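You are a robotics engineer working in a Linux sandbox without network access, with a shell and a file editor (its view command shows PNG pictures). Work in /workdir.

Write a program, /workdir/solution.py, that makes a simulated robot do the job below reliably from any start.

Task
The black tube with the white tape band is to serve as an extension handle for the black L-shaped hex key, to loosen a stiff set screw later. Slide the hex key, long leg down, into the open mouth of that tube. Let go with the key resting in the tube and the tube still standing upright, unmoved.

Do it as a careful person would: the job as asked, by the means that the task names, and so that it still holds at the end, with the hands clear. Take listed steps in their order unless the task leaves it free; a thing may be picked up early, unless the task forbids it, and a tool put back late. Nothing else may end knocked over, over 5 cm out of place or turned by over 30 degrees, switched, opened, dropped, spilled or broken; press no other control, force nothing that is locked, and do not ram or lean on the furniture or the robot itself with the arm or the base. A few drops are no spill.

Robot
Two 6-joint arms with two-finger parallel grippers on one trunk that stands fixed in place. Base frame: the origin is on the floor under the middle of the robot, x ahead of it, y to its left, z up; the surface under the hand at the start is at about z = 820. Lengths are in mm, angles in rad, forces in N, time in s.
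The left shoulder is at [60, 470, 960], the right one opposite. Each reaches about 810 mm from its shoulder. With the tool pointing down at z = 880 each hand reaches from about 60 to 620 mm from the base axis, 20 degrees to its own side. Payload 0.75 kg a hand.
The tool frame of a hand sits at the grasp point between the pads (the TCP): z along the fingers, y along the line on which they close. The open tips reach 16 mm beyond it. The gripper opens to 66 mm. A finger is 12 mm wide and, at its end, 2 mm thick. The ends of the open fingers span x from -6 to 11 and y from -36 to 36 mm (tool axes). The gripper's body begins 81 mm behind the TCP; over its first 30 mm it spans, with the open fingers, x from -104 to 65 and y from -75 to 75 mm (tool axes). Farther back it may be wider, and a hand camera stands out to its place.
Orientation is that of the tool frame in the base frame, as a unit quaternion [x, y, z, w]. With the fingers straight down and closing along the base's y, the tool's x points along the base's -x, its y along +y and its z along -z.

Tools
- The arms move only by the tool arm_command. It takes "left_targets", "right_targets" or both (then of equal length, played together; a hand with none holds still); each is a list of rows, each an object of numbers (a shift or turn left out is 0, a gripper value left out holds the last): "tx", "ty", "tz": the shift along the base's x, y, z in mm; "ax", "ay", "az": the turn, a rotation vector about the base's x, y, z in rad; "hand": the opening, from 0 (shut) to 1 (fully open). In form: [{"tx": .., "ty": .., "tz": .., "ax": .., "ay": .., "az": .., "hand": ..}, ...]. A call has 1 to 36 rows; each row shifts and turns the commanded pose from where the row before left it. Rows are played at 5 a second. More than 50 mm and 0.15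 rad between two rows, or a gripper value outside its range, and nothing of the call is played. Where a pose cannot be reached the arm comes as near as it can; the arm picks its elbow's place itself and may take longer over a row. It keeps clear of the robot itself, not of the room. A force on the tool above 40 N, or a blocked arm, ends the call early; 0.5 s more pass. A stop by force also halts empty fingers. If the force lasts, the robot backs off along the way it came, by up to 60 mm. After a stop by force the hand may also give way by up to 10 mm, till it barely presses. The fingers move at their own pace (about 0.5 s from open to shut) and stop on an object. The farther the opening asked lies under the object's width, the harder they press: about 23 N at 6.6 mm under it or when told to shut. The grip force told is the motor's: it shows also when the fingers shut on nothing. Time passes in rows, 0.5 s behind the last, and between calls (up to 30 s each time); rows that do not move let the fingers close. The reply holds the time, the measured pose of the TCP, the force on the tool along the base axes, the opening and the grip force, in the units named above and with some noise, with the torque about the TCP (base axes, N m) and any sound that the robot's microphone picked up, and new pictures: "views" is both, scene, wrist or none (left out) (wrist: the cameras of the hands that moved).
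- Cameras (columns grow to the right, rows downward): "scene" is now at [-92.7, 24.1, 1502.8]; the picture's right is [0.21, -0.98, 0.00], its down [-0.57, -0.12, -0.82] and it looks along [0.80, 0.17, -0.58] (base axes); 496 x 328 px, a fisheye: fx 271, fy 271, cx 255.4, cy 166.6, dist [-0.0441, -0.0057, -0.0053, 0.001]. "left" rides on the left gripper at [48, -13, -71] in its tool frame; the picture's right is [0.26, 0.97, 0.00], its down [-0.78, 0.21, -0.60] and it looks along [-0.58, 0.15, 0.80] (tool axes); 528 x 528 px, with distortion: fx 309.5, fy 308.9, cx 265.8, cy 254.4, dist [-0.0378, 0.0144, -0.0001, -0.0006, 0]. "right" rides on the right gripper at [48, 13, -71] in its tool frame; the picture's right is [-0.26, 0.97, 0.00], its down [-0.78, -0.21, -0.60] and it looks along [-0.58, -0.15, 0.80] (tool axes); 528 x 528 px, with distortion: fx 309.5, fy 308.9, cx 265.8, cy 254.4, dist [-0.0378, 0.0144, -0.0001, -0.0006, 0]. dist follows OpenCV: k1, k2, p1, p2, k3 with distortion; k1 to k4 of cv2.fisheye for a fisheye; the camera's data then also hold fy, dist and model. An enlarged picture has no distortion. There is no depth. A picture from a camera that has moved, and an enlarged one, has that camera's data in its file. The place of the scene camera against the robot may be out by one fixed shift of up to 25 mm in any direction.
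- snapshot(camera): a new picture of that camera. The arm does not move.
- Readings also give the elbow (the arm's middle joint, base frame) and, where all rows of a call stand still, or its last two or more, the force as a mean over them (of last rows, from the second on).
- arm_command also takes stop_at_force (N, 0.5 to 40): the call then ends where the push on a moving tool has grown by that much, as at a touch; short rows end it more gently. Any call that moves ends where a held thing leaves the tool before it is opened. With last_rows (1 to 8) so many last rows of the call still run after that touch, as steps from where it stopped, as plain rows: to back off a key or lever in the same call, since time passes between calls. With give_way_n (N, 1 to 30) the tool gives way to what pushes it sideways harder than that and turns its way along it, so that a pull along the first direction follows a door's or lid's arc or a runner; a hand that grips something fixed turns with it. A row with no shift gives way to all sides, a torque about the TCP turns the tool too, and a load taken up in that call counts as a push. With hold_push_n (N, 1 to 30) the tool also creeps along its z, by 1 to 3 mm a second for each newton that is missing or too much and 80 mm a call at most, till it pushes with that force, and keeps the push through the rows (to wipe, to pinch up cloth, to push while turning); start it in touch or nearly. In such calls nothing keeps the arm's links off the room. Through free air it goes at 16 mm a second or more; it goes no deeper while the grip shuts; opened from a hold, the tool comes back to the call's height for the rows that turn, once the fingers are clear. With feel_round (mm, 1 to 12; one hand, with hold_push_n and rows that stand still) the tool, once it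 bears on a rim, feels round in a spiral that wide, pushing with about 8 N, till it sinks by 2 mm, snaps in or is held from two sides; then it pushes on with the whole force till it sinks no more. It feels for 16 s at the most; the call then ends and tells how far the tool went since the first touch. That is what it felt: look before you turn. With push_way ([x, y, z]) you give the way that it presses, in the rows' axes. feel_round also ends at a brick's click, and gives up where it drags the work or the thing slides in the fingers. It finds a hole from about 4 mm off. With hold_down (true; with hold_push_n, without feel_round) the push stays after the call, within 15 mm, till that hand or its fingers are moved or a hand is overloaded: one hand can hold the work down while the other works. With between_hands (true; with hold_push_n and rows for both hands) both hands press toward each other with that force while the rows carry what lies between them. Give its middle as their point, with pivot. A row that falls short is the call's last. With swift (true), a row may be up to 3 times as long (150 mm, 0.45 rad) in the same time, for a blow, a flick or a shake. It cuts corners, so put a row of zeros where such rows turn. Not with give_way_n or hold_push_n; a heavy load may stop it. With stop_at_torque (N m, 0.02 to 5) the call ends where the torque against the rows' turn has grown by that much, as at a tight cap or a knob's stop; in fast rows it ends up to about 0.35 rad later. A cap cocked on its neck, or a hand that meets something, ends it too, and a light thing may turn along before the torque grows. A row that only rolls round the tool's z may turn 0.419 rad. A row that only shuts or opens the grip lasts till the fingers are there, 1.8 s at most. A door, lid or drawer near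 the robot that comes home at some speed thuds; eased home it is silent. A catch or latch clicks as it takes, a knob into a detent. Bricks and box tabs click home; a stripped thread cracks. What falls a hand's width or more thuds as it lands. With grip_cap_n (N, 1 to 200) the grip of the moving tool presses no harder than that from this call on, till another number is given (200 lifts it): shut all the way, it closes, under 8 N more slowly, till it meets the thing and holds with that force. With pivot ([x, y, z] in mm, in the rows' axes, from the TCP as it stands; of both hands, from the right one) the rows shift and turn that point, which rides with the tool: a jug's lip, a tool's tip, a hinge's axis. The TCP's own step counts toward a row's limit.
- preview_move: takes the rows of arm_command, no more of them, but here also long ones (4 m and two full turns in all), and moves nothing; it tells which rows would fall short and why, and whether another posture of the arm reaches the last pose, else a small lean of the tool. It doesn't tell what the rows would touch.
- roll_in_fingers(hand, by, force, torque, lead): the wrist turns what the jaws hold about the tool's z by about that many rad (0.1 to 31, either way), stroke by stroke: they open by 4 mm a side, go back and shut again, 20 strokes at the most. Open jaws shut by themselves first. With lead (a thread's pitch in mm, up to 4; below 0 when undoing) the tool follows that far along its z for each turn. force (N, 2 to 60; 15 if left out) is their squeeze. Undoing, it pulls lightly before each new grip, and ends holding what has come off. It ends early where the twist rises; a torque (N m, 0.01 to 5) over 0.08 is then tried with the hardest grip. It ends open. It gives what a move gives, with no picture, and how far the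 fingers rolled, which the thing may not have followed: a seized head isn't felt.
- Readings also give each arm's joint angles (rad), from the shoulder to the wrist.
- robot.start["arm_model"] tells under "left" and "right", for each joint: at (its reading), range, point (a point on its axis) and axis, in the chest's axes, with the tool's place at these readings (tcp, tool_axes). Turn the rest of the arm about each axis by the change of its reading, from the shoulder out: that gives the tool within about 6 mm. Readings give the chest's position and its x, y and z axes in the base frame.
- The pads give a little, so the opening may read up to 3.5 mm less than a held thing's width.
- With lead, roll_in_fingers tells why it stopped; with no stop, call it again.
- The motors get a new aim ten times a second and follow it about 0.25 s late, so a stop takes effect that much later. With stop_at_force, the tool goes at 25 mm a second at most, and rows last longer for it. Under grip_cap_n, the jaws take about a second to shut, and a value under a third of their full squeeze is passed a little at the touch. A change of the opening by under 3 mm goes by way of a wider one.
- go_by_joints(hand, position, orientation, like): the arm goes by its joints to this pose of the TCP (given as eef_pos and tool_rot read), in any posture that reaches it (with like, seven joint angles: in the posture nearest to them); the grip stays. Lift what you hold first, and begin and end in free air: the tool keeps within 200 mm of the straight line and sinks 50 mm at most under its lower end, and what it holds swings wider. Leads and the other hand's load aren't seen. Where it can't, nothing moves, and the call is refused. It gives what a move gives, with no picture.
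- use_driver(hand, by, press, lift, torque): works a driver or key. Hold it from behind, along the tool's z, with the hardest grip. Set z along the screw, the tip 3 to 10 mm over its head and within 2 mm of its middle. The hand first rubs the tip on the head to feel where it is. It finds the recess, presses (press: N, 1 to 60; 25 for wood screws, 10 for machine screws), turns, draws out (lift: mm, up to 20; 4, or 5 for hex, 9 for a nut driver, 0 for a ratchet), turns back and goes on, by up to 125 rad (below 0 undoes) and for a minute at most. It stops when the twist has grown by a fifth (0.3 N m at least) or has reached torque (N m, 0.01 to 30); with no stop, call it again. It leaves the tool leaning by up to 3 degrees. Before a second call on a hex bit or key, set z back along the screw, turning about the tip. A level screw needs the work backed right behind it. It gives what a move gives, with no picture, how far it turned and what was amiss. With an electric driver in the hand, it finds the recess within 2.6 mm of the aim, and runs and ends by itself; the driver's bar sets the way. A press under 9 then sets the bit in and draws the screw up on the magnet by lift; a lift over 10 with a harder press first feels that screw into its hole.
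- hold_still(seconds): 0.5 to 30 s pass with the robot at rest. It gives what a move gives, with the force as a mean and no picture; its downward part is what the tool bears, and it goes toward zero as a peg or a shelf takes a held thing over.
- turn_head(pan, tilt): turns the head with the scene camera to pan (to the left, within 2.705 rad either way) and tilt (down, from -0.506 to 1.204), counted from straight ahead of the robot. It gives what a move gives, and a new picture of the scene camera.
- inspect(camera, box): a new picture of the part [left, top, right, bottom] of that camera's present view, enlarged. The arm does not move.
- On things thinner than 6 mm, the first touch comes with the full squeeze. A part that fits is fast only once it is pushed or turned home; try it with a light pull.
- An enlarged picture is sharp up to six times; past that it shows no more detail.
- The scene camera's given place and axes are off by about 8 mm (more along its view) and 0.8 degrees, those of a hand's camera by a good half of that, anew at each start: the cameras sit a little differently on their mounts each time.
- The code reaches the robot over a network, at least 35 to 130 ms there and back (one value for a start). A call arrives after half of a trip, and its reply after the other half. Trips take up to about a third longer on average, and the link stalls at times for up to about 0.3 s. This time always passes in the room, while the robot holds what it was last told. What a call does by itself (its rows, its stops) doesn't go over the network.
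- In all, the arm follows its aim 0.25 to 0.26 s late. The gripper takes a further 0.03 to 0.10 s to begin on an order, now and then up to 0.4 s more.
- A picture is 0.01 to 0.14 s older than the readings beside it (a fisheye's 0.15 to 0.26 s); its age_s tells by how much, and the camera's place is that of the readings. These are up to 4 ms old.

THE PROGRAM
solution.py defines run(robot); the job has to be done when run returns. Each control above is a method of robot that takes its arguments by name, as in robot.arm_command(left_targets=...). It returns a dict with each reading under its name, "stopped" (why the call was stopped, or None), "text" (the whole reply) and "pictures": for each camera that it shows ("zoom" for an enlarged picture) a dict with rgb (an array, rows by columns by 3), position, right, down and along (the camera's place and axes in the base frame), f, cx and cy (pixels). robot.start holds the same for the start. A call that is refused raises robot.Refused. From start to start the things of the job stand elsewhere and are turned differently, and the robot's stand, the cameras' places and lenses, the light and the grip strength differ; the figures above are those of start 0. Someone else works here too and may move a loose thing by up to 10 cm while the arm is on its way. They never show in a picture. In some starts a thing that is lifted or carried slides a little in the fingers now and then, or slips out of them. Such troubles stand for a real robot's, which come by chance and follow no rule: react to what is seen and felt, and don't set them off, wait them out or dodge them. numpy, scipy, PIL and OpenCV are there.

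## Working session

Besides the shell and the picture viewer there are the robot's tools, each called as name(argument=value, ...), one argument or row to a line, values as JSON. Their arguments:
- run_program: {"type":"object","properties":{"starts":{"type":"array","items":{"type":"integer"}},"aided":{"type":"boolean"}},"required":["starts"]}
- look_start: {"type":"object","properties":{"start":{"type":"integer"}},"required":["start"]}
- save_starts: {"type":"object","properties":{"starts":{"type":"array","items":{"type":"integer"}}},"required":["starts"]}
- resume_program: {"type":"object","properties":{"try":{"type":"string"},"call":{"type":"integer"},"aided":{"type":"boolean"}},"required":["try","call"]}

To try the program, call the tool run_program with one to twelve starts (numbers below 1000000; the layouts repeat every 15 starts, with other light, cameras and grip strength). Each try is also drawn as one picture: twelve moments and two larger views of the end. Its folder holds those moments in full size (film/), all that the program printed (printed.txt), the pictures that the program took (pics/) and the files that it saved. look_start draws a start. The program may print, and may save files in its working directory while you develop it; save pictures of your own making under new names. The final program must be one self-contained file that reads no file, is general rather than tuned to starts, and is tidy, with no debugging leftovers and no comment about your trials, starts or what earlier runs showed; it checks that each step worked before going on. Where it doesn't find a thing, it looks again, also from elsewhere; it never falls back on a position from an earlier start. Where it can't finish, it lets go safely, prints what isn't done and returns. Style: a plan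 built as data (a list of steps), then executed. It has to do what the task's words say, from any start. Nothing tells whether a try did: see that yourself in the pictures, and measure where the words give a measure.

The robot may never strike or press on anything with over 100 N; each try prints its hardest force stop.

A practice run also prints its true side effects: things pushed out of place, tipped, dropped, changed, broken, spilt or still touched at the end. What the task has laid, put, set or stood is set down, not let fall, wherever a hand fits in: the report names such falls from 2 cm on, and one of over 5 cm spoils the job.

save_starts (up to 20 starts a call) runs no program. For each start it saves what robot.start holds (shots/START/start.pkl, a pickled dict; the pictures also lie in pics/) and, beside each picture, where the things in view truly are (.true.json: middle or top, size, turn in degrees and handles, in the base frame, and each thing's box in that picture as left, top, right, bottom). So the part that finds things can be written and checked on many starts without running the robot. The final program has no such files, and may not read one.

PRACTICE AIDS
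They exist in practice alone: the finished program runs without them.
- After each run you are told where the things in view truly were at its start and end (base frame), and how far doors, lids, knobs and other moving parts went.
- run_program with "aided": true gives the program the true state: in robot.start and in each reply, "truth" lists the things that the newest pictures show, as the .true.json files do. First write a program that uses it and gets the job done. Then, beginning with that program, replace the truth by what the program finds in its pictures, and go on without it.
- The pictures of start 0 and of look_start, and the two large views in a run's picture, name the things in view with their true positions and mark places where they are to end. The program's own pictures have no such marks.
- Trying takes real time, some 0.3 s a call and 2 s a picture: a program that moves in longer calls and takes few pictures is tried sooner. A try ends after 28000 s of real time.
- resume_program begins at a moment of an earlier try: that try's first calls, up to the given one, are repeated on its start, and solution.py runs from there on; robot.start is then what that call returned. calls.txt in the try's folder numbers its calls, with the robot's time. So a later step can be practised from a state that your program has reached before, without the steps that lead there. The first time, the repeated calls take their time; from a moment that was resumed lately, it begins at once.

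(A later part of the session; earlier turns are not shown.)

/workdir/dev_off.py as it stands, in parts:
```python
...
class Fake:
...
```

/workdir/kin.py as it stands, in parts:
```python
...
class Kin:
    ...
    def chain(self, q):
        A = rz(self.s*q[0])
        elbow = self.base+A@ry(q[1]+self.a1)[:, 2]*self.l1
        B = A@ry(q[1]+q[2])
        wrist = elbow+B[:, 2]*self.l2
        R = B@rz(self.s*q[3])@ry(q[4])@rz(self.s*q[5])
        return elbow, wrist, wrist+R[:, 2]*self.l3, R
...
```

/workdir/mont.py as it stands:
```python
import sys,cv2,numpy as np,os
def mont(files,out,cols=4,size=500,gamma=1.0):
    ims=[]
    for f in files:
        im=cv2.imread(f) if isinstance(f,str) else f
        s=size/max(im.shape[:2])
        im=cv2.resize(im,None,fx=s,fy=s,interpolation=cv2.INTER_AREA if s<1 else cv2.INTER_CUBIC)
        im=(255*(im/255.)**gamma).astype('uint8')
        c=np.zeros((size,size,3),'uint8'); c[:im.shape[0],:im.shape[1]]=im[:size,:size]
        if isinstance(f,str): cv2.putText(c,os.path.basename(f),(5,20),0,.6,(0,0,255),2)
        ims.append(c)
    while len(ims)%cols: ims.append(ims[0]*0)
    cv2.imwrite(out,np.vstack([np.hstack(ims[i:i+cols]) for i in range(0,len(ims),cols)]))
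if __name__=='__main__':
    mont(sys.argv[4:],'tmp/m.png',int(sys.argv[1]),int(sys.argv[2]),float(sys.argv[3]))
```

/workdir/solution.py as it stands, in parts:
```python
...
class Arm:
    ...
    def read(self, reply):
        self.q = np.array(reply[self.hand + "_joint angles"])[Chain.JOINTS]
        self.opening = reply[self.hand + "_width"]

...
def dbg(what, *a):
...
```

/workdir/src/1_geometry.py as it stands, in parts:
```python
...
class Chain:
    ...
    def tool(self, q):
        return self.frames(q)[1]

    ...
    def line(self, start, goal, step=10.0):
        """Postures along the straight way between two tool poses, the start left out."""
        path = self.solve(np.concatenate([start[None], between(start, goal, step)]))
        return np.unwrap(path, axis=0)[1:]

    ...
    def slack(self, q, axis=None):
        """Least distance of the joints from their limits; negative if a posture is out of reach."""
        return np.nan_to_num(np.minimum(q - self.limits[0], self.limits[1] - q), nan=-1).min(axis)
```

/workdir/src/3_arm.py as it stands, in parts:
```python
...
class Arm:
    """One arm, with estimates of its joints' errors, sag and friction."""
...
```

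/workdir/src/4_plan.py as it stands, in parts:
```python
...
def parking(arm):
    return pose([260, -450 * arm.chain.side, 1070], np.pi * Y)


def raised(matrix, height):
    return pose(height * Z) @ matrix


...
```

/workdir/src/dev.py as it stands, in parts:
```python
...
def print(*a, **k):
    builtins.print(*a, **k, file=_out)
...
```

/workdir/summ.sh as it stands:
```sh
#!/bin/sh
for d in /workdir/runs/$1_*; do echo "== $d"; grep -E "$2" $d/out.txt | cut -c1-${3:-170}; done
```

run_program(
  starts=[1,2,4,5,11,12],
  aided=true,
)

```text
start 1: the program ran to its end; ended at 64 s after 49 calls; force stops 0; side effects: none; picture: runs/016_start1/film.png
truly, at the start (base frame, mm): hex key middle [396.0, 77.0, 822.0], turned 14.0 degrees; short tube top [285.0, -98.0, 831.0], turned -88.0 degrees; white-taped tube middle [285.0, -98.0, 896.0], turned -88.0 degrees
truly, at the end (base frame, mm): hex key middle [302.0, -108.0, 931.0], turned 145.0 degrees; short tube top [285.0, -98.0, 831.0], turned -88.0 degrees; red cap middle [311.0, 579.0, 830.0], turned -90.0 degrees; red cap middle [311.0, 625.0, 830.0], turned -90.0 degrees; red cap middle [358.0, 605.0, 830.0], turned -90.0 degrees; gauge plunger middle [550.0, -550.0, 1096.0], slid to -0.0 (shut 0.0, open 45.0); cap tray middle [335.0, 625.0, 829.0], turned -90.0 degrees; red cap middle [358.0, 651.0, 830.0], turned -90.0 degrees; red cap middle [311.0, 671.0, 830.0], turned -90.0 degrees; rubber stamp middle [440.0, 722.0, 859.0], turned -90.0 degrees; red cap middle [561.0, -692.0, 987.0], turned -90.0 degrees; white-taped tube middle [285.0, -98.0, 896.0], turned -88.0 degrees; emergency stop button middle [607.0, 590.0, 905.0], slid to 0.0 (shut 0.0, open 8.0); check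 scale middle [335.0, -780.0, 829.0], turned -90.0 degrees; capped black tube middle [561.0, -692.0, 908.0], turned -90.0 degrees; batch card middle [295.0, 810.0, 821.0], turned -86.0 degrees
truly, parts that move: emergency stop button slides from 0 (shut) to 8 (open) mm: 0 at the start, 0 to 0 on the way, 0 at the end; gauge plunger slides from 0 (shut) to 45 (open) mm: -0 at the start, -0 to -0 on the way, -0 at the end; reset button slides from 0 (shut) to 4 (open) mm: -0 at the start, -0 to -0 on the way, -0 at the end

start 2: the program ran to its end; ended at 60 s after 46 calls; force stops 0; side effects: none; picture: runs/016_start2/film.png
truly, at the start (base frame, mm): hex key middle [343.0, 117.0, 822.0], turned 126.0 degrees; short tube top [376.0, -3.0, 831.0], turned -70.0 degrees; white-taped tube middle [376.0, -3.0, 896.0], turned -70.0 degrees
truly, at the end (base frame, mm): hex key middle [396.0, -8.0, 931.0], turned 168.0 degrees; short tube top [376.0, -3.0, 831.0], turned -70.0 degrees; red cap middle [361.0, 629.0, 830.0], turned -90.0 degrees; gauge plunger middle [600.0, -500.0, 1096.0], slid to -0.0 (shut 0.0, open 45.0); red cap middle [361.0, 675.0, 830.0], turned -90.0 degrees; red cap middle [408.0, 655.0, 830.0], turned -90.0 degrees; cap tray middle [385.0, 675.0, 829.0], turned -90.0 degrees; red cap middle [361.0, 721.0, 830.0], turned -90.0 degrees; red cap middle [408.0, 701.0, 830.0], turned -90.0 degrees; check scale middle [385.0, -730.0, 829.0], turned -90.0 degrees; red cap middle [611.0, -642.0, 987.0], turned -90.0 degrees; check scale tare button middle [299.0, -785.0, 839.0], slid to -0.0 (shut 0.0, open 2.0); capped black tube middle [611.0, -642.0, 908.0], turned -90.0 degrees; red cap middle [611.0, -704.0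, 987.0], turned -20.0 degrees
truly, parts that move: gauge plunger slides from 0 (shut) to 45 (open) mm: -0 at the start, -0 to -0 on the way, -0 at the end; reset button slides from 0 (shut) to 4 (open) mm: -0 at the start, -0 to -0 on the way, -0 at the end; check scale tare button slides from 0 (shut) to 2 (open) mm: -0 at the start, -0 to -0 on the way, -0 at the end

start 4: the program ran to its end; ended at 57 s after 48 calls; force stops 0; side effects: none; picture: runs/016_start4/film.png
truly, at the start (base frame, mm): hex key middle [381.0, 233.0, 822.0], turned -31.0 degrees; short tube top [539.0, -46.0, 831.0], turned -84.0 degrees; white-taped tube middle [539.0, -46.0, 896.0], turned -84.0 degrees; red cap middle [361.0, 629.0, 830.0], turned -90.0 degrees
truly, at the end (base frame, mm): hex key middle [555.0, -35.0, 931.0], turned -147.0 degrees; short tube top [539.0, -46.0, 831.0], turned -85.0 degrees; red cap middle [361.0, 629.0, 830.0], turned -90.0 degrees; gauge plunger middle [600.0, -500.0, 1096.0], slid to -0.0 (shut 0.0, open 45.0); red cap middle [361.0, 675.0, 830.0], turned -90.0 degrees; red cap middle [408.0, 655.0, 830.0], turned -90.0 degrees; cap tray middle [385.0, 675.0, 829.0], turned -90.0 degrees; red cap middle [361.0, 721.0, 830.0], turned -90.0 degrees; red cap middle [408.0, 701.0, 830.0], turned -90.0 degrees; check scale middle [385.0, -730.0, 829.0], turned -90.0 degrees; red cap middle [611.0, -642.0, 987.0], turned -90.0 degrees; check scale tare button middle [299.0, -785.0, 839.0], slid to -0.0 (shut 0.0, open 2.0); capped black tube middle [611.0, -642.0, 908.0], turned -90.0 degrees; red cap middle [611.0, -704.0, 987.0], turned -20.0 degrees
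truly, parts that move: gauge plunger slides from 0 (shut) to 45 (open) mm: -0 at the start, -0 to -0 on the way, -0 at the end; reset button slides from 0 (shut) to 4 (open) mm: -0 at the start, -0 to -0 on the way, -0 at the end; check scale tare button slides from 0 (shut) to 2 (open) mm: -0 at the start, -0 to -0 on the way, -0 at the end

start 5: the program ran to its end; ended at 87 s after 71 calls; force stops 0; side effects: none; picture: runs/016_start5/film.png
truly, at the start (base frame, mm): hex key middle [447.0, 214.0, 822.0], turned -161.0 degrees; short tube top [418.0, 129.0, 831.0], turned 77.0 degrees; white-taped tube middle [418.0, 129.0, 896.0], turned 77.0 degrees; red cap middle [361.0, 679.0, 830.0], turned -90.0 degrees; reset button middle [576.0, 682.0, 883.0], slid to -0.0 (shut 0.0, open 4.0); red cap middle [408.0, 705.0, 830.0], turned -90.0 degrees; red cap middle [361.0, 725.0, 830.0], turned -90.0 degrees; cap tray middle [385.0, 725.0, 829.0], turned -90.0 degrees; emergency stop button middle [657.0, 690.0, 905.0], slid to 0.0 (shut 0.0, open 8.0)
truly, at the end (base frame, mm): hex key middle [438.0, 135.0, 931.0], turned -166.0 degrees; short tube top [418.0, 129.0, 831.0], turned 77.0 degrees; red cap middle [361.0, 679.0, 830.0], turned -90.0 degrees; gauge plunger middle [600.0, -450.0, 1096.0], slid to -0.0 (shut 0.0, open 45.0); check scale middle [385.0, -680.0, 829.0], turned -90.0 degrees; red cap middle [361.0, 725.0, 830.0], turned -90.0 degrees; red cap middle [408.0, 705.0, 830.0], turned -90.0 degrees; check scale tare button middle [299.0, -735.0, 839.0], slid to -0.0 (shut 0.0, open 2.0); cap tray middle [385.0, 725.0, 829.0], turned -90.0 degrees; red cap middle [611.0, -592.0, 987.0], turned -90.0 degrees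; white-taped tube middle [418.0, 129.0, 896.0], turned 77.0 degrees; red cap middle [408.0, 751.0, 830.0], turned -90.0 degrees; red cap middle [361.0, 771.0, 830.0], turned -90.0 degrees; red cap middle [611.0, -654.0, 987.0], turned -20.0 degrees; capped black tube middle [611.0, -592.0, 908.0], turned -90.0 degrees
truly, parts that move: reset button slides from 0 (shut) to 4 (open) mm: -0 at the start, -0 to -0 on the way, -0 at the end; emergency stop button slides from 0 (shut) to 8 (open) mm: 0 at the start, 0 to 0 on the way, 0 at the end; gauge plunger slides from 0 (shut) to 45 (open) mm: -0 at the start, -0 to -0 on the way, -0 at the end; check scale tare button slides from 0 (shut) to 2 (open) mm: -0 at the start, -0 to -0 on the way, -0 at the end

start 11: the program ran to its end; ended at 78 s after 60 calls; force stops 0; side effects: none; picture: runs/016_start11/film.png
truly, at the start (base frame, mm): hex key middle [318.0, 104.0, 822.0], turned 74.0 degrees; short tube top [506.0, -20.0, 831.0], turned 172.0 degrees; white-taped tube middle [506.0, -20.0, 896.0], turned 172.0 degrees
truly, at the end (base frame, mm): hex key middle [524.0, -10.0, 931.0], turned -158.0 degrees; short tube top [506.0, -20.0, 831.0], turned 172.0 degrees; gauge plunger middle [550.0, -450.0, 1096.0], slid to -0.0 (shut 0.0, open 45.0); red cap middle [311.0, 679.0, 830.0], turned -90.0 degrees; red cap middle [561.0, -592.0, 987.0], turned -90.0 degrees; check scale middle [335.0, -680.0, 829.0], turned -90.0 degrees; red cap middle [358.0, 705.0, 830.0], turned -90.0 degrees; red cap middle [311.0, 725.0, 830.0], turned -90.0 degrees; check scale tare button middle [249.0, -735.0, 839.0], slid to -0.0 (shut 0.0, open 2.0); cap tray middle [335.0, 725.0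, 829.0], turned -90.0 degrees; red cap middle [561.0, -654.0, 987.0], turned -20.0 degrees; capped black tube middle [561.0, -592.0, 908.0], turned -90.0 degrees; red cap middle [358.0, 751.0, 830.0], turned -90.0 degrees; red cap middle [311.0, 771.0, 830.0], turned -90.0 degrees; capped black tube middle [561.0, -654.0, 908.0], turned -20.0 degrees; red cap middle [561.0, -716.0, 987.0], turned 50.0 degrees
truly, parts that move: gauge plunger slides from 0 (shut) to 45 (open) mm: -0 at the start, -0 to -0 on the way, -0 at the end; check scale tare button slides from 0 (shut) to 2 (open) mm: -0 at the start, -0 to -0 on the way, -0 at the end

start 12: the program ran to its end; ended at 70 s after 58 calls; force stops 0; side effects: none; picture: runs/016_start12/film.png
truly, at the start (base frame, mm): hex key middle [468.0, 58.0, 822.0], turned 62.0 degrees; short tube top [420.0, -191.0, 831.0], turned 67.0 degrees; white-taped tube middle [420.0, -191.0, 896.0], turned 67.0 degrees; gauge plunger middle [550.0, -550.0, 1096.0], slid to -0.0 (shut 0.0, open 45.0); red cap middle [561.0, -692.0, 987.0], turned -90.0 degrees; outfeed guard middle [702.0, -603.0, 1151.0], slid to 0.0 (shut 0.0, open 380.0)
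truly, at the end (base frame, mm): hex key middle [440.0, -188.0, 931.0], turned 179.0 degrees; short tube top [420.0, -191.0, 831.0], turned 67.0 degrees; red cap middle [311.0, 579.0, 830.0], turned -90.0 degrees; gauge plunger middle [550.0, -550.0, 1096.0], slid to -0.0 (shut 0.0, open 45.0); red cap middle [311.0, 625.0, 830.0], turned -90.0 degrees; red cap middle [358.0, 605.0, 830.0], turned -90.0 degrees; cap tray middle [335.0, 625.0, 829.0], turned -90.0 degrees; red cap middle [358.0, 651.0, 830.0], turned -90.0 degrees; red cap middle [311.0, 671.0, 830.0], turned -90.0 degrees; white-taped tube middle [420.0, -191.0, 896.0], turned 67.0 degrees; red cap middle [561.0, -692.0, 987.0], turned -90.0 degrees; rubber stamp middle [440.0, 722.0, 859.0], turned -90.0 degrees; check scale middle [335.0, -780.0, 829.0], turned -90.0 degrees; emergency stop button middle [607.0, 590.0, 905.0], slid to 0.0 (shut 0.0, open 8.0); capped black tube middle [561.0, -692.0, 908.0], turned -90.0 degrees; red cap middle [561.0, -754.0, 987.0], turned -20.0 degrees
truly, parts that move: gauge plunger slides from 0 (shut) to 45 (open) mm: -0 at the start, -0 to -0 on the way, -0 at the end; outfeed guard slides from 0 (shut) to 380 (open) mm: 0 at the start, 0 to 0 on the way, 0 at the end; reset button slides from 0 (shut) to 4 (open) mm: -0 at the start, -0 to -0 on the way, -0 at the end; emergency stop button slides from 0 (shut) to 8 (open) mm: 0 at the start, 0 to 0 on the way, 0 at the end; cycle button slides from 0 (shut) to 4 (open) mm: -0 at the start, -0 to -0 on the way, -0 at the end
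```

```bash
cd /workdir; ./summ.sh 016 "." 170
```

```text
== /workdir/runs/016_start1
1 t2 STEP make room for the view
5 t9 STEP free the hands
5 t9 STEP find the tube and the key
7 found key [401.8  79.8 822.3] tube [292.2 -95.2] true [396.0, 77.0, 822.0] [285.0, -98.0, 896.0] False
7 t9 STEP hover over the key
11 hover left direct head hand [400.  77.] tube [291. -97.] true [396.0, 77.0] [285.0, -98.0]
11 t17 STEP close in on the key
22 take err [-0.1 -0.2  8.2] off [-0.3 -0.   0.1 -1.4  1.6  1.3]
22 t28 STEP take the key
23 touch [ 0.1 -0.2 -0.7]
28 t33 watch - hyp 0/2 1.00 (152 148) w4.3 grip [ 2.9  0.1 14.5] roll 0.1 piv -0.0 e-t [-2.  -0.8 -1.3] tilt 0 0
28 t33 STEP shift the key if it lies awkwardly
28 t33 STEP hang the key beside the tube
31 t40 watch T hyp 0/2 0.88 (126 120) w4.3 grip [ 2.8  0.1 14.7] roll -0.1 piv -0.4 e-t [-0.8 -1.2 -0.4] tilt 89 89
31 t40 STEP aim at the mouth
34 t45 watch - hyp 0/2 0.80 (113 110) w4.3 grip [ 2.8  0.1 14.8] roll -0.1 piv -0.5 e-t [ 2.4  0.1 -2.9] tilt 90 90
     steer 106.1 [ 1.3  0.3 -3.9] [1.3 1. ]
34 t45 STEP slide the key in
37 t47 watch T hyp 0/2 0.77 (72 65) w4.3 grip [ 2.8  0.1 14.8] roll -0.3 piv -0.8 e-t [ 0.1 -0.3  0.2] tilt 90 90
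     steer 66 [-2.1  1.1  1.3] [-1.8  1.5]
40 t50 watch T hyp 0/17 0.63 (30 28) w4.3 grip [ 2.8  0.1 14.8] roll -0.3 piv -0.7 e-t [-0.6  0.3  1.3] tilt 90 90
     steer 24 [-0.5  0.7 -2.5] [-0.7  1.2]
43 t53 watch T hyp 0/17 0.72 (12 9) w4.3 grip [ 2.8  0.1 14.8] roll -0.3 piv -0.7 e-t [-0.7 -0.2  0.5] tilt 90 90
     steer 2.5 [-0.6  1.1  0.2] [-1.   1.6]
43 t53 STEP let go
45 t58 STEP move the hands clear
46 t63 STEP check the result
49 end key [ 297.2 -102.5  929.9] tube [282.2 -96.8] true [302.0, -108.0, 931.0] [285.0, -98.0, 896.0] [ 0.1 -1.8 -0.9]
Done: the key hangs in the upright tube.
== /workdir/runs/016_start11
1 t2 STEP make room for the view
5 t9 STEP free the hands
5 t9 STEP find the tube and the key
7 found key [309.4  98.  822.5] tube [498.8 -26.5] true [318.0, 104.0, 822.0] [506.0, -20.0, 896.0] False
7 t9 STEP hover over the key
11 hover left direct head hand [310. 105.] tube [499. -19.] true [318.0, 104.0] [506.0, -20.0]
11 t18 STEP close in on the key
Setback at 'close in on the key': the key has been moved.
15 t23 STEP hover over the key
19 hover left direct head hand [276. 165.] tube [499. -20.] true [285.0, 164.0] [506.0, -20.0]
23 hover left direct head hand [277. 165.] tube [499. -19.] true [285.0, 164.0] [506.0, -20.0]
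23 t29 STEP close in on the key
32 take err [ 0.1 -0.3  7.2] off [ 0.8 -0.2  0.2 -1.1 -0.3 -0.5]
32 t38 STEP take the key
33 touch [ 0.5  0.8 -0.6]
38 t43 watch - hyp 0/2 1.00 (105 99) w4.8 grip [ 2.7  0.1 14.1] roll 0.3 piv 0.0 e-t [-0.6  0.6 -0.6] tilt 0 0
38 t43 STEP shift the key if it lies awkwardly
38 t43 STEP hang the key beside the tube
42 t54 watch T hyp 0/2 0.82 (116 112) w4.8 grip [ 2.7  0.1 14.3] roll 0.1 piv -0.1 e-t [-0.3  0.3 -0.6] tilt 89 89
42 t54 STEP aim at the mouth
45 t58 watch - hyp 0/2 0.91 (124 120) w4.8 grip [ 2.7  0.1 14.4] roll 0.1 piv -0.0 e-t [-0.   0.1  0.8] tilt 90 90
     steer 106.1 [ 0.5 -0.1 -2.3] [0.7 0.3]
45 t58 STEP slide the key in
48 t60 watch - hyp 0/2 0.88 (91 86) w4.8 grip [ 2.7  0.1 14.5] roll 0.0 piv -0.0 e-t [ 0.6 -0.6  0.3] tilt 90 90
     steer 66 [-0.   0.1 -1.7] [0.3 0.9]
51 t63 watch T hyp 0/2 0.76 (43 37) w4.8 grip [ 2.8  0.1 14.3] roll -0.0 piv 0.2 e-t [ 0.5 -1.1  0. ] tilt 90 90
     steer 24 [ 2.1 -1.3 -1. ] [ 2.2 -0.8]
54 t65 watch T hyp 0/17 0.55 (12 8) w4.8 grip [ 2.8  0.1 14.3] roll -0.1 piv 0.2 e-t [ 0.8 -0.2 -0.4] tilt 90 90
     steer 2.5 [0.4 0.9 0.2] [0.4 0.6]
54 t65 STEP let go
56 t71 STEP move the hands clear
57 t77 STEP check the result
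60 end key [520.  -13.5 929.6] tube [504.3 -22.2] true [524.0, -10.0, 931.0] [506.0, -20.0, 896.0] [-2.  -2.   0.1]
Done: the key hangs in the upright tube.
== /workdir/runs/016_start12
1 t2 STEP make room for the view
5 t8 STEP free the hands
5 t8 STEP find the tube and the key
7 found key [459.1  54.3 822.6] tube [ 411.7 -196.1] true [468.0, 58.0, 822.0] [420.0, -191.0, 896.0] False
7 t8 STEP hover over the key
11 hover left direct head hand [458.  59.] tube [ 411. -190.] true [468.0, 58.0] [420.0, -191.0]
11 t18 STEP close in on the key
21 take err [-0.5  0.4  7. ] off [ 0.7 -0.2  0.5  0.  -0.8 -1. ]
21 t27 STEP take the key
22 touch [-0.2 -0.1  0. ]
27 t33 watch - hyp 0/2 1.00 (126 120) w4.6 grip [ 3.  0. 14.] roll 0.4 piv 0.2 e-t [ 0.  -0.4 -0.8] tilt 1 0
27 t33 STEP shift the key if it lies awkwardly
27 t33 STEP hang the key beside the tube
31 t44 watch T hyp 0/2 0.94 (139 135) w4.6 grip [ 2.8  0.1 14.5] roll 0.3 piv -0.7 e-t [ 0.2 -0.3 -0.6] tilt 89 89
31 t44 STEP aim at the mouth
34 t49 watch - hyp 1/2 0.85 (57 114) w4.6 grip [ 2.7  0.1 14.7] roll 5.1 piv -1.5 e-t [ 3.8 -0.6 -2.8] tilt 86 94
     steer 106.1 [ 0.5  1.6 -5.9] [ 1.2 -5.1]
37 t51 watch - hyp 0/2 0.82 (121 115) w4.6 grip [ 2.7  0.2 14.8] roll 5.1 piv -1.0 e-t [ 4.1 -1.5 -2.3] tilt 90 90
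     steer 106.1 [ 1.2 -1.1 -3.3] [ 1.  -1.2]
37 t51 STEP slide the key in
40 t53 watch T hyp 0/2 0.84 (93 90) w4.6 grip [ 2.9  0.2 14.7] roll 4.4 piv 0.5 e-t [ 0.9 -0.1 -1.1] tilt 90 90
     steer 66 [-1.8  1.6  8.1] [-2.5  1.6]
43 t54 watch T hyp 0/2 0.81 (77 73) w4.6 grip [ 2.9  0.1 14.7] roll 4.3 piv 1.1 e-t [-0.1 -0.3 -0.8] tilt 89 90
     steer 66 [-1.5 -0.4 -8.5] [-2.7  0.7]
46 t56 watch T hyp 0/2 0.85 (86 81) w4.6 grip [ 3.   0.2 14.7] roll 4.2 piv 1.4 e-t [ 0.7  0.2 -1.3] tilt 90 90
     steer 66 [-2.1  0.1 -4.1] [-2.5  0.7]
49 t58 watch T hyp 0/2 0.71 (38 37) w4.5 grip [ 3.1  0.1 14.4] roll 4.4 piv 1.6 e-t [-0.2  2.7 -1.1] tilt 90 95
     steer 24 [-0.3 -1.2 -2. ] [-0.1 -0.8]
52 t59 watch T hyp 0/2 0.80 (19 15) w4.5 grip [ 3.1  0.2 14.5] roll 4.3 piv 1.7 e-t [-0.5  3.4 -1.7] tilt 90 95
     steer 2.5 [-0.4  0.5  0.9] [-0.5  0.7]
52 t59 STEP let go
54 t63 STEP move the hands clear
55 t69 STEP check the result
58 end key [ 436.6 -190.4  930. ] tube [ 420.1 -193.3] true [440.0, -188.0, 931.0] [420.0, -191.0, 896.0] [ 0.3 -1.8 -0.3]
Done: the key hangs in the upright tube.
== /workdir/runs/016_start2
1 t2 STEP make room for the view
5 t8 STEP free the hands
5 t8 STEP find the tube and the key
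7 found key [348.8 128.5 822.5] tube [381.1   7.9] true [343.0, 117.0, 822.0] [376.0, -3.0, 896.0] False
7 t8 STEP hover over the key
11 hover left direct head hand [350. 124.] tube [381.   4.] true [343.0, 117.0] [376.0, -3.0]
11 t16 STEP close in on the key
19 take err [-0.3  0.2  7.9] off [-0.  -0.1  0.3 -2.7 -1.   1.4]
19 t24 STEP take the key
20 touch [1.1 0.3 0.2]
25 t29 watch - hyp 0/2 1.00 (69 66) w4.5 grip [ 2.1  0.  14.1] roll 0.6 piv -0.1 e-t [ 1.8  0.  -0.9] tilt 0 0
25 t29 STEP shift the key if it lies awkwardly
25 t29 STEP hang the key beside the tube
28 t37 watch T hyp 0/2 0.95 (134 131) w4.5 grip [ 1.9  0.1 14.2] roll -0.2 piv -0.7 e-t [ 0.9  0.1 -0.9] tilt 89 89
28 t37 STEP aim at the mouth
31 t42 watch - hyp 0/2 0.80 (112 111) w4.5 grip [ 1.9  0.1 14.2] roll -0.2 piv -0.9 e-t [ 2.6  1.2 -0.5] tilt 90 90
     steer 106.1 [-0.1  2.  -1.5] [0.2 2.7]
31 t42 STEP slide the key in
34 t44 watch T hyp 0/2 0.83 (78 73) w4.5 grip [ 1.9  0.1 14.1] roll -0.3 piv -1.4 e-t [ 0.2 -0.2  1.5] tilt 90 90
     steer 66 [-3.3  0.6 -0.3] [-3.4  1.4]
37 t46 watch T hyp 0/17 0.62 (27 24) w4.5 grip [ 2.   0.  13.8] roll -0.2 piv -0.8 e-t [-0.2 -0.5  1.6] tilt 90 90
     steer 24 [-0.3 -0.5 -3.2] [-1.1  0.2]
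40 t49 watch T hyp 0/17 0.69 (9 4) w4.5 grip [ 2.1  0.  13.6] roll -0.2 piv -0.8 e-t [-0.2 -0.5  0.8] tilt 90 90
     steer 2.5 [ 0.4 -0.3 -1.5] [ 0.2 -0. ]
40 t49 STEP let go
42 t55 STEP move the hands clear
43 t60 STEP check the result
46 end key [394.7  -2.4 930. ] tube [377.4   0.5] true [396.0, -8.0, 931.0] [376.0, -3.0, 896.0] [ 0.2  0.6 -0.5]
Done: the key hangs in the upright tube.
== /workdir/runs/016_start4
1 t2 STEP make room for the view
5 t8 STEP free the hands
5 t8 STEP find the tube and the key
7 found key [378.4 237.2 822.5] tube [536.2 -43.7] true [381.0, 233.0, 822.0] [539.0, -46.0, 896.0] False
7 t8 STEP hover over the key
11 hover left direct head hand [384. 233.] tube [541. -48.] true [381.0, 233.0] [539.0, -46.0]
11 t14 STEP close in on the key
21 take err [-0.7  0.2  7.9] off [ 0.3 -0.1 -0.2 -2.5 -0.3 -0.3]
21 t24 STEP take the key
22 touch [-0.3  0.1 -2.5]
27 t29 watch - hyp 0/2 0.99 (154 152) w4.2 grip [ 3.6  0.1 14.7] roll 0.6 piv -0.8 e-t [-0.7  2.2 -0.4] tilt 1 0
27 t29 STEP shift the key if it lies awkwardly
27 t29 STEP hang the key beside the tube
30 t37 watch T hyp 0/2 0.86 (131 127) w4.2 grip [ 3.7  0.2 15. ] roll 0.3 piv -0.3 e-t [-1.5  1.3  0.4] tilt 89 89
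30 t37 STEP aim at the mouth
33 t41 watch - hyp 0/2 0.82 (122 118) w4.2 grip [ 3.7  0.2 15.1] roll 0.3 piv -0.3 e-t [-1.4  0.3  1.8] tilt 90 90
     steer 106.1 [-1.5 -1.2 -2.1] [-2.3 -1.1]
33 t41 STEP slide the key in
36 t43 watch T hyp 0/2 0.80 (85 82) w4.2 grip [ 3.7  0.2 15.1] roll 0.3 piv -0.2 e-t [ 0.6 -0.8  2.4] tilt 90 89
     steer 66 [ 3.1  1.1 -2.6] [3.2 2.1]
39 t45 watch T hyp 0/2 0.75 (44 41) w4.2 grip [ 3.8  0.2 15. ] roll 0.2 piv 0.1 e-t [ 1.4 -0.2  1. ] tilt 89 90
     steer 24 [ 2.4  0.8 -2.8] [1.6 1.6]
42 t47 watch T hyp 0/2 0.77 (16 11) w4.2 grip [ 3.8  0.2 15.1] roll 0.1 piv 0.1 e-t [ 1.4 -0.7  0.2] tilt 90 90
     steer 2.5 [ 0.2 -1.2 -1.1] [-0.3 -1.3]
42 t47 STEP let go
44 t50 STEP move the hands clear
45 t57 STEP check the result
48 end key [554.3 -36.  929.6] tube [539.9 -44.9] true [555.0, -35.0, 931.0] [539.0, -46.0, 896.0] [-2.7 -0.7  0.2]
Done: the key hangs in the upright tube.
== /workdir/runs/016_start5
1 t2 STEP make room for the view
Setback at 'make room for the view': the arm cannot follow the way.
3 t4 STEP free the hands
4 t9 STEP find the tube and the key
6 found key [456.5 211.1 822.5] tube [426.8 125.7] true [447.0, 214.0, 822.0] [418.0, 129.0, 896.0] False
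6 t9 STEP hover over the key
10 hover left shift head hand [444. 207.] tube [415. 122.] true [447.0, 214.0] [418.0, 129.0]
10 t18 STEP close in on the key
18 take err [-0.5  0.1  8.4] off [-0.9 -0.3 -0.1  3.9  0.7  1.4]
18 t25 STEP take the key
19 touch [ 0.4 -0.7 -0.8]
24 t31 watch - hyp 0/2 0.99 (85 85) w4.2 grip [-77.   29.   12.3] roll -0.0 piv -90.0 e-t [-0.9 -0.8  0.2] tilt 4 5
24 t31 STEP shift the key if it lies awkwardly
27 t36 watch - hyp 0/2 1.00 (92 87) w4.2 grip [-76.9  29.   11.9] roll 0.1 piv -90.1 e-t [-0.4 -0.5  1.2] tilt 1 2
32 t43 STEP hover over the key
36 hover left direct head hand [355. 235.] tube [414. 122.] true [357.0, 241.0] [418.0, 129.0]
36 t47 STEP close in on the key
44 take err [-0.5  0.2  8.1] off [-1.  -0.1 -0.4  4.   0.9  1.3]
44 t55 STEP take the key
45 touch [ 0.2  0.5 -0.2]
50 t61 watch - hyp 0/2 1.00 (63 60) w4.4 grip [ 2.9  0.  14.1] roll 0.5 piv 0.1 e-t [ 1.   0.4 -0.4] tilt 0 0
50 t61 STEP shift the key if it lies awkwardly
50 t61 STEP hang the key beside the tube
53 t66 watch T hyp 0/2 0.97 (137 132) w4.4 grip [ 2.8  0.  14.1] roll -0.0 piv -0.5 e-t [ 0.3 -0.1 -0.1] tilt 89 89
53 t66 STEP aim at the mouth
56 t71 watch - hyp 0/2 0.93 (123 120) w4.4 grip [ 2.9  0.  14.1] roll -0.0 piv -0.3 e-t [ 0.7 -0.1  0. ] tilt 89 89
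     steer 106.1 [ 0.1  0.9 -0. ] [-0.   1.8]
56 t71 STEP slide the key in
59 t74 watch - hyp 0/2 0.91 (93 87) w4.4 grip [ 2.9  0.  14. ] roll -0.1 piv -0.3 e-t [-0.4 -0.3  1.6] tilt 90 90
     steer 66 [-0.9 -0.9 -1.3] [-1.2 -0.7]
62 t76 watch T hyp 0/2 0.94 (48 44) w4.4 grip [ 3.  -0.  13.7] roll -0.1 piv -0.1 e-t [ 0.4 -0.7  1.5] tilt 90 90
     steer 24 [-1.1 -0.4  0.6] [-1.3  0. ]
65 t78 watch T hyp 0/2 1.00 (14 9) w4.4 grip [ 3.  -0.  13.7] roll -0.2 piv -0.1 e-t [-1.3  0.1  0.6] tilt 90 90
     steer 2.5 [-1.5  0.5 -1.7] [-2.4  0.4]
65 t78 STEP let go
67 t82 STEP move the hands clear
68 t87 STEP check the result
71 end key [430.2 127.4 930.1] tube [413.9 122.8] true [438.0, 135.0, 931.0] [418.0, 129.0, 896.0] [-0.4  0.5 -0.2]
Done: the key hangs in the upright tube.
```

```bash
cd /workdir; cat > final.sh <<'E'
#!/bin/sh
cd /workdir && cat src/[1-5]_*.py | grep -v "^ *dbg(" > solution.py && python -m pyflakes solution.py 2>/dev/null; python -c "import ast;ast.parse(open('/workdir/solution.py').read())"; wc -l solution.py
E
chmod +x final.sh; ./final.sh; ls runs/016_start2/sees | tr '\n' ' '; python mont.py 4 420 1 $(ls runs/016_start2/sees/* | tail -12)
```

```text
1206 solution.py
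007_head.jpg 010_head.jpg 010_left.jpg 011_head.jpg 011_left.jpg 014_head.jpg 015_left.jpg 017_left.jpg 019_left.jpg 025_head.jpg 025_left.jpg 028_head.jpg 028_left.jpg 031_head.jpg 031_left.jpg 034_head.jpg 034_left.jpg 037_head.jpg 037_left.jpg 040_head.jpg 040_left.jpg 045_head.jpg 046_head.jpg 
```

View /workdir/tmp/m.png

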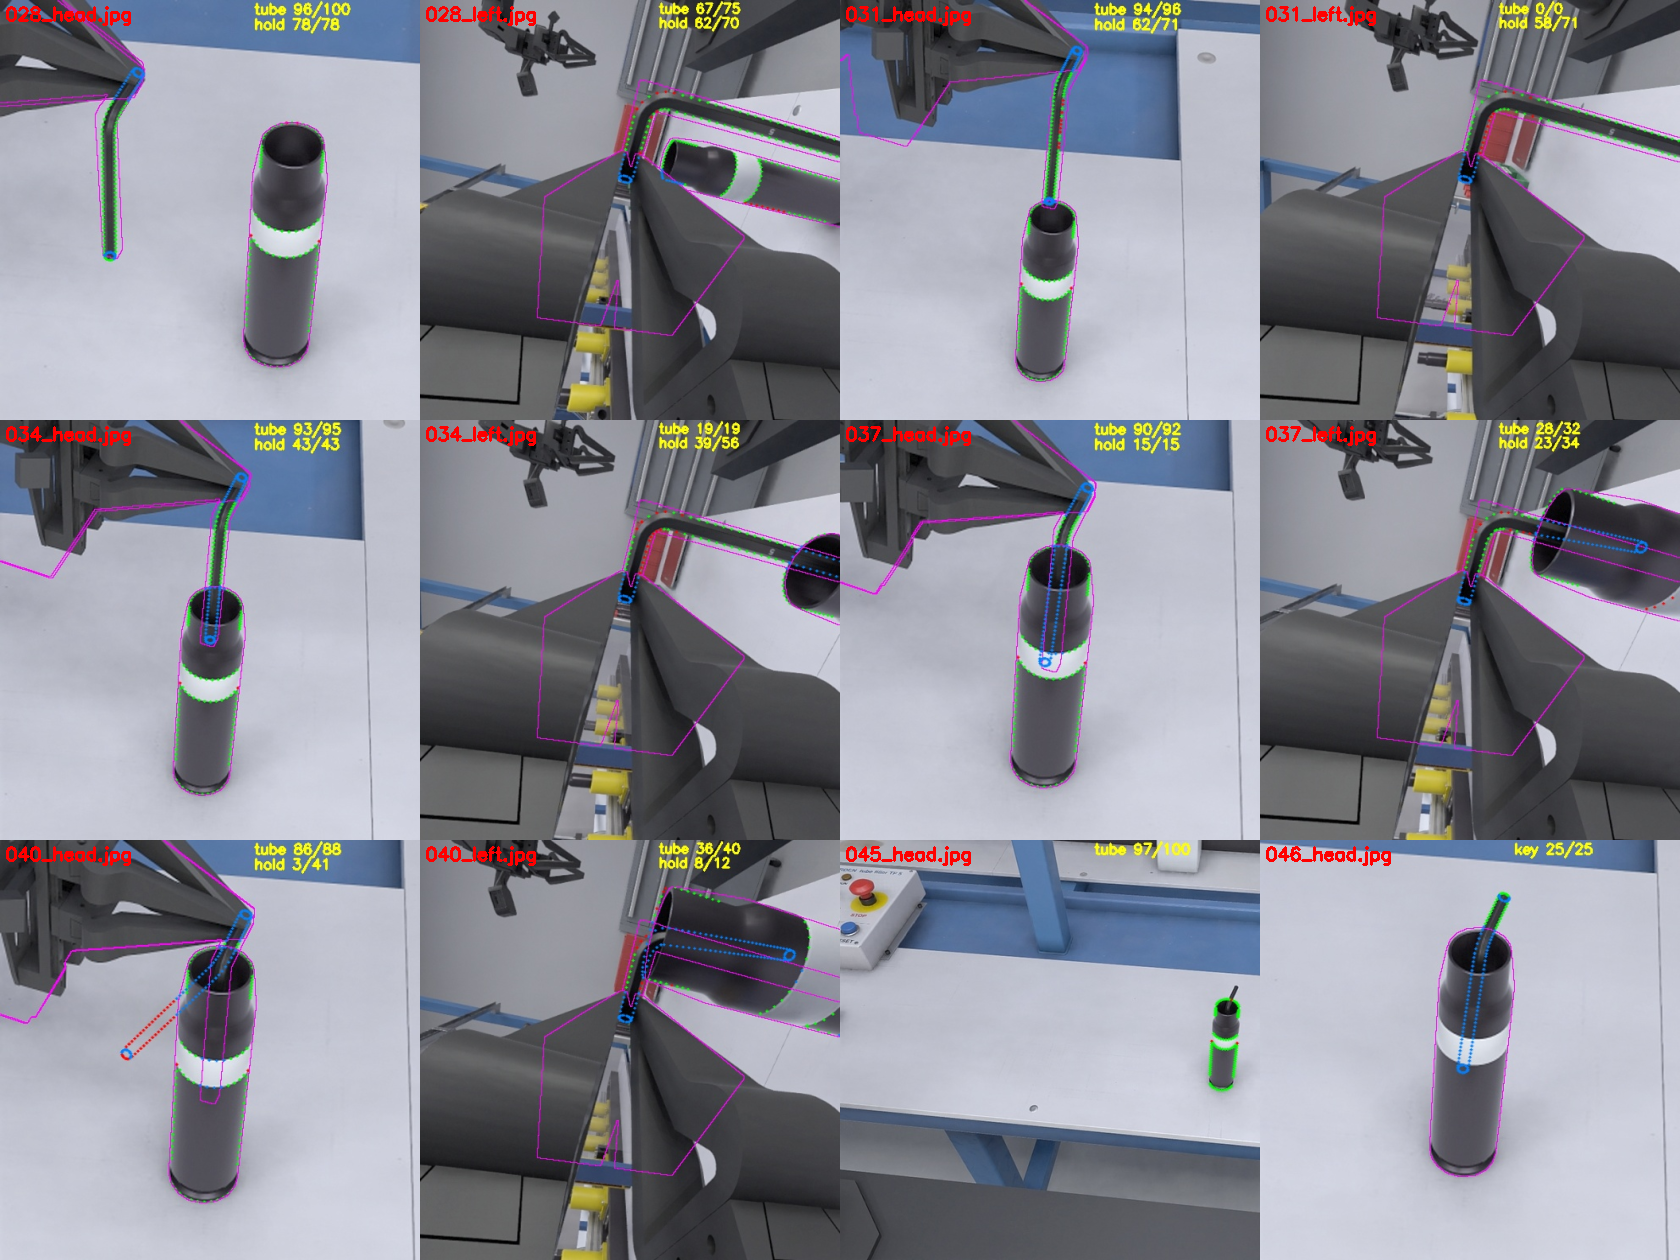

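View /workdir/runs/016_start12/film.png

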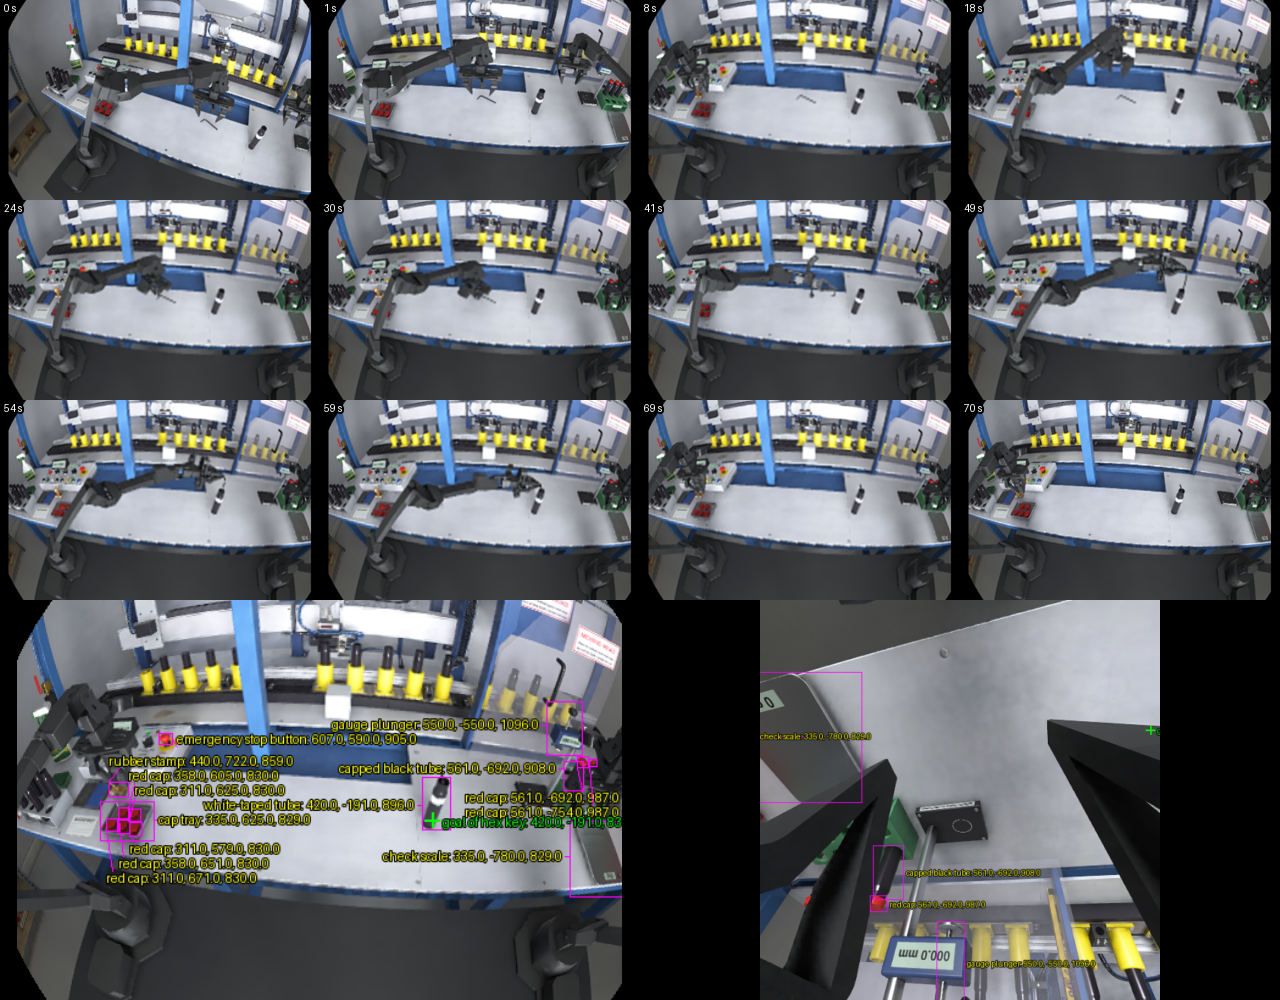

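```bash
cd /workdir; python - <<'E'
exec(open('dev_off.py').read())
dbg = lambda *a: None
for n in range(20):
    rb = Fake(n); row = []
    for h in ('left', 'right'):
        a = Arm(rb, h); up = raised(a.tool, 1080-a.tool[2,3])
        path = np.vstack([a.chain.line(a.tool, up, 40), a.chain.line(up, parking(a), 40)])
        row.append((a.tool[:3,3].round(), round(a.chain.slack(a.q),2), round(a.chain.slack(path),2), path[:,4].max().round(2)))
    print(n, *row[0], '|', *row[1])
E
```

```text
0 [ 269.  109. 1080.] 0.19 0.19 1.71 | [ 315. -164. 1073.] 0.24 0.21 1.69
1 [ 265.  120. 1089.] 0.17 0.2 1.7 | [ 331. -126. 1016.] 0.37 0.15 1.75
2 [ 300.  189. 1093.] 0.2 0.24 1.66 | [ 276.  -88. 1052.] 0.25 0.15 1.75
3 [ 315.  163. 1084.] 0.2 0.21 1.69 | [ 287.  -45. 1067.] 0.08 0.03 1.87
4 [ 383.  257. 1064.] 0.28 0.22 1.68 | [ 339.  -99. 1016.] 0.31 0.08 1.82
5 [ 397.  374. 1079.] 0.26 0.26 1.64 | [ 289.   21. 1015.] -0.0 -1.0 nan
6 [ 341.   93. 1016.] 0.31 0.07 1.83 | [ 358. -215. 1069.] 0.26 0.22 1.68
7 [ 338.  247. 1071.] 0.28 0.25 1.65 | [ 289.   -4. 1015.] 0.15 -1.0 nan
8 [ 349.  232. 1063.] 0.29 0.24 1.66 | [ 283.  -63. 1057.] 0.17 0.09 1.81
9 [ 298.  191. 1116.] 0.12 0.25 1.65 | [ 272. -102. 1065.] 0.23 0.17 1.73
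10 [ 324.  143. 1017.] 0.39 0.18 1.72 | [ 338. -104. 1047.] 0.22 0.1 1.8
11 [ 323.  147. 1017.] 0.4 0.19 1.71 | [ 283.  -65. 1049.] 0.21 0.09 1.81
12 [ 346.   75. 1015.] 0.26 -0.0 1.9 | [ 396. -284. 1064.] 0.29 0.23 1.67
13 [ 307.  177. 1081.] 0.22 0.23 1.67 | [ 343.  -86. 1015.] 0.29 0.04 1.86
14 [ 354.  320. 1064.] 0.32 0.26 1.64 | [ 289.  -11. 1073.] -0.16 -1.0 nan
15 [ 331.  125. 1040.] 0.29 0.15 1.75 | [ 376. -183. 1017.] 0.38 0.17 1.73
16 [ 269.  108. 1062.] 0.24 0.18 1.72 | [ 332. -121. 1046.] 0.26 0.14 1.76
17 [ 327.  262. 1083.] 0.26 0.26 1.64 | [ 349.  -58. 1015.] 0.21 -0.1 2.0
18 [ 383.  253. 1037.] 0.36 0.22 1.68 | [ 337. -107. 1050.] 0.22 0.11 1.79
19 [ 409.  299. 1040.] 0.36 0.22 1.68 | [ 349.  -59. 1015.] 0.22 -0.08 1.98
```

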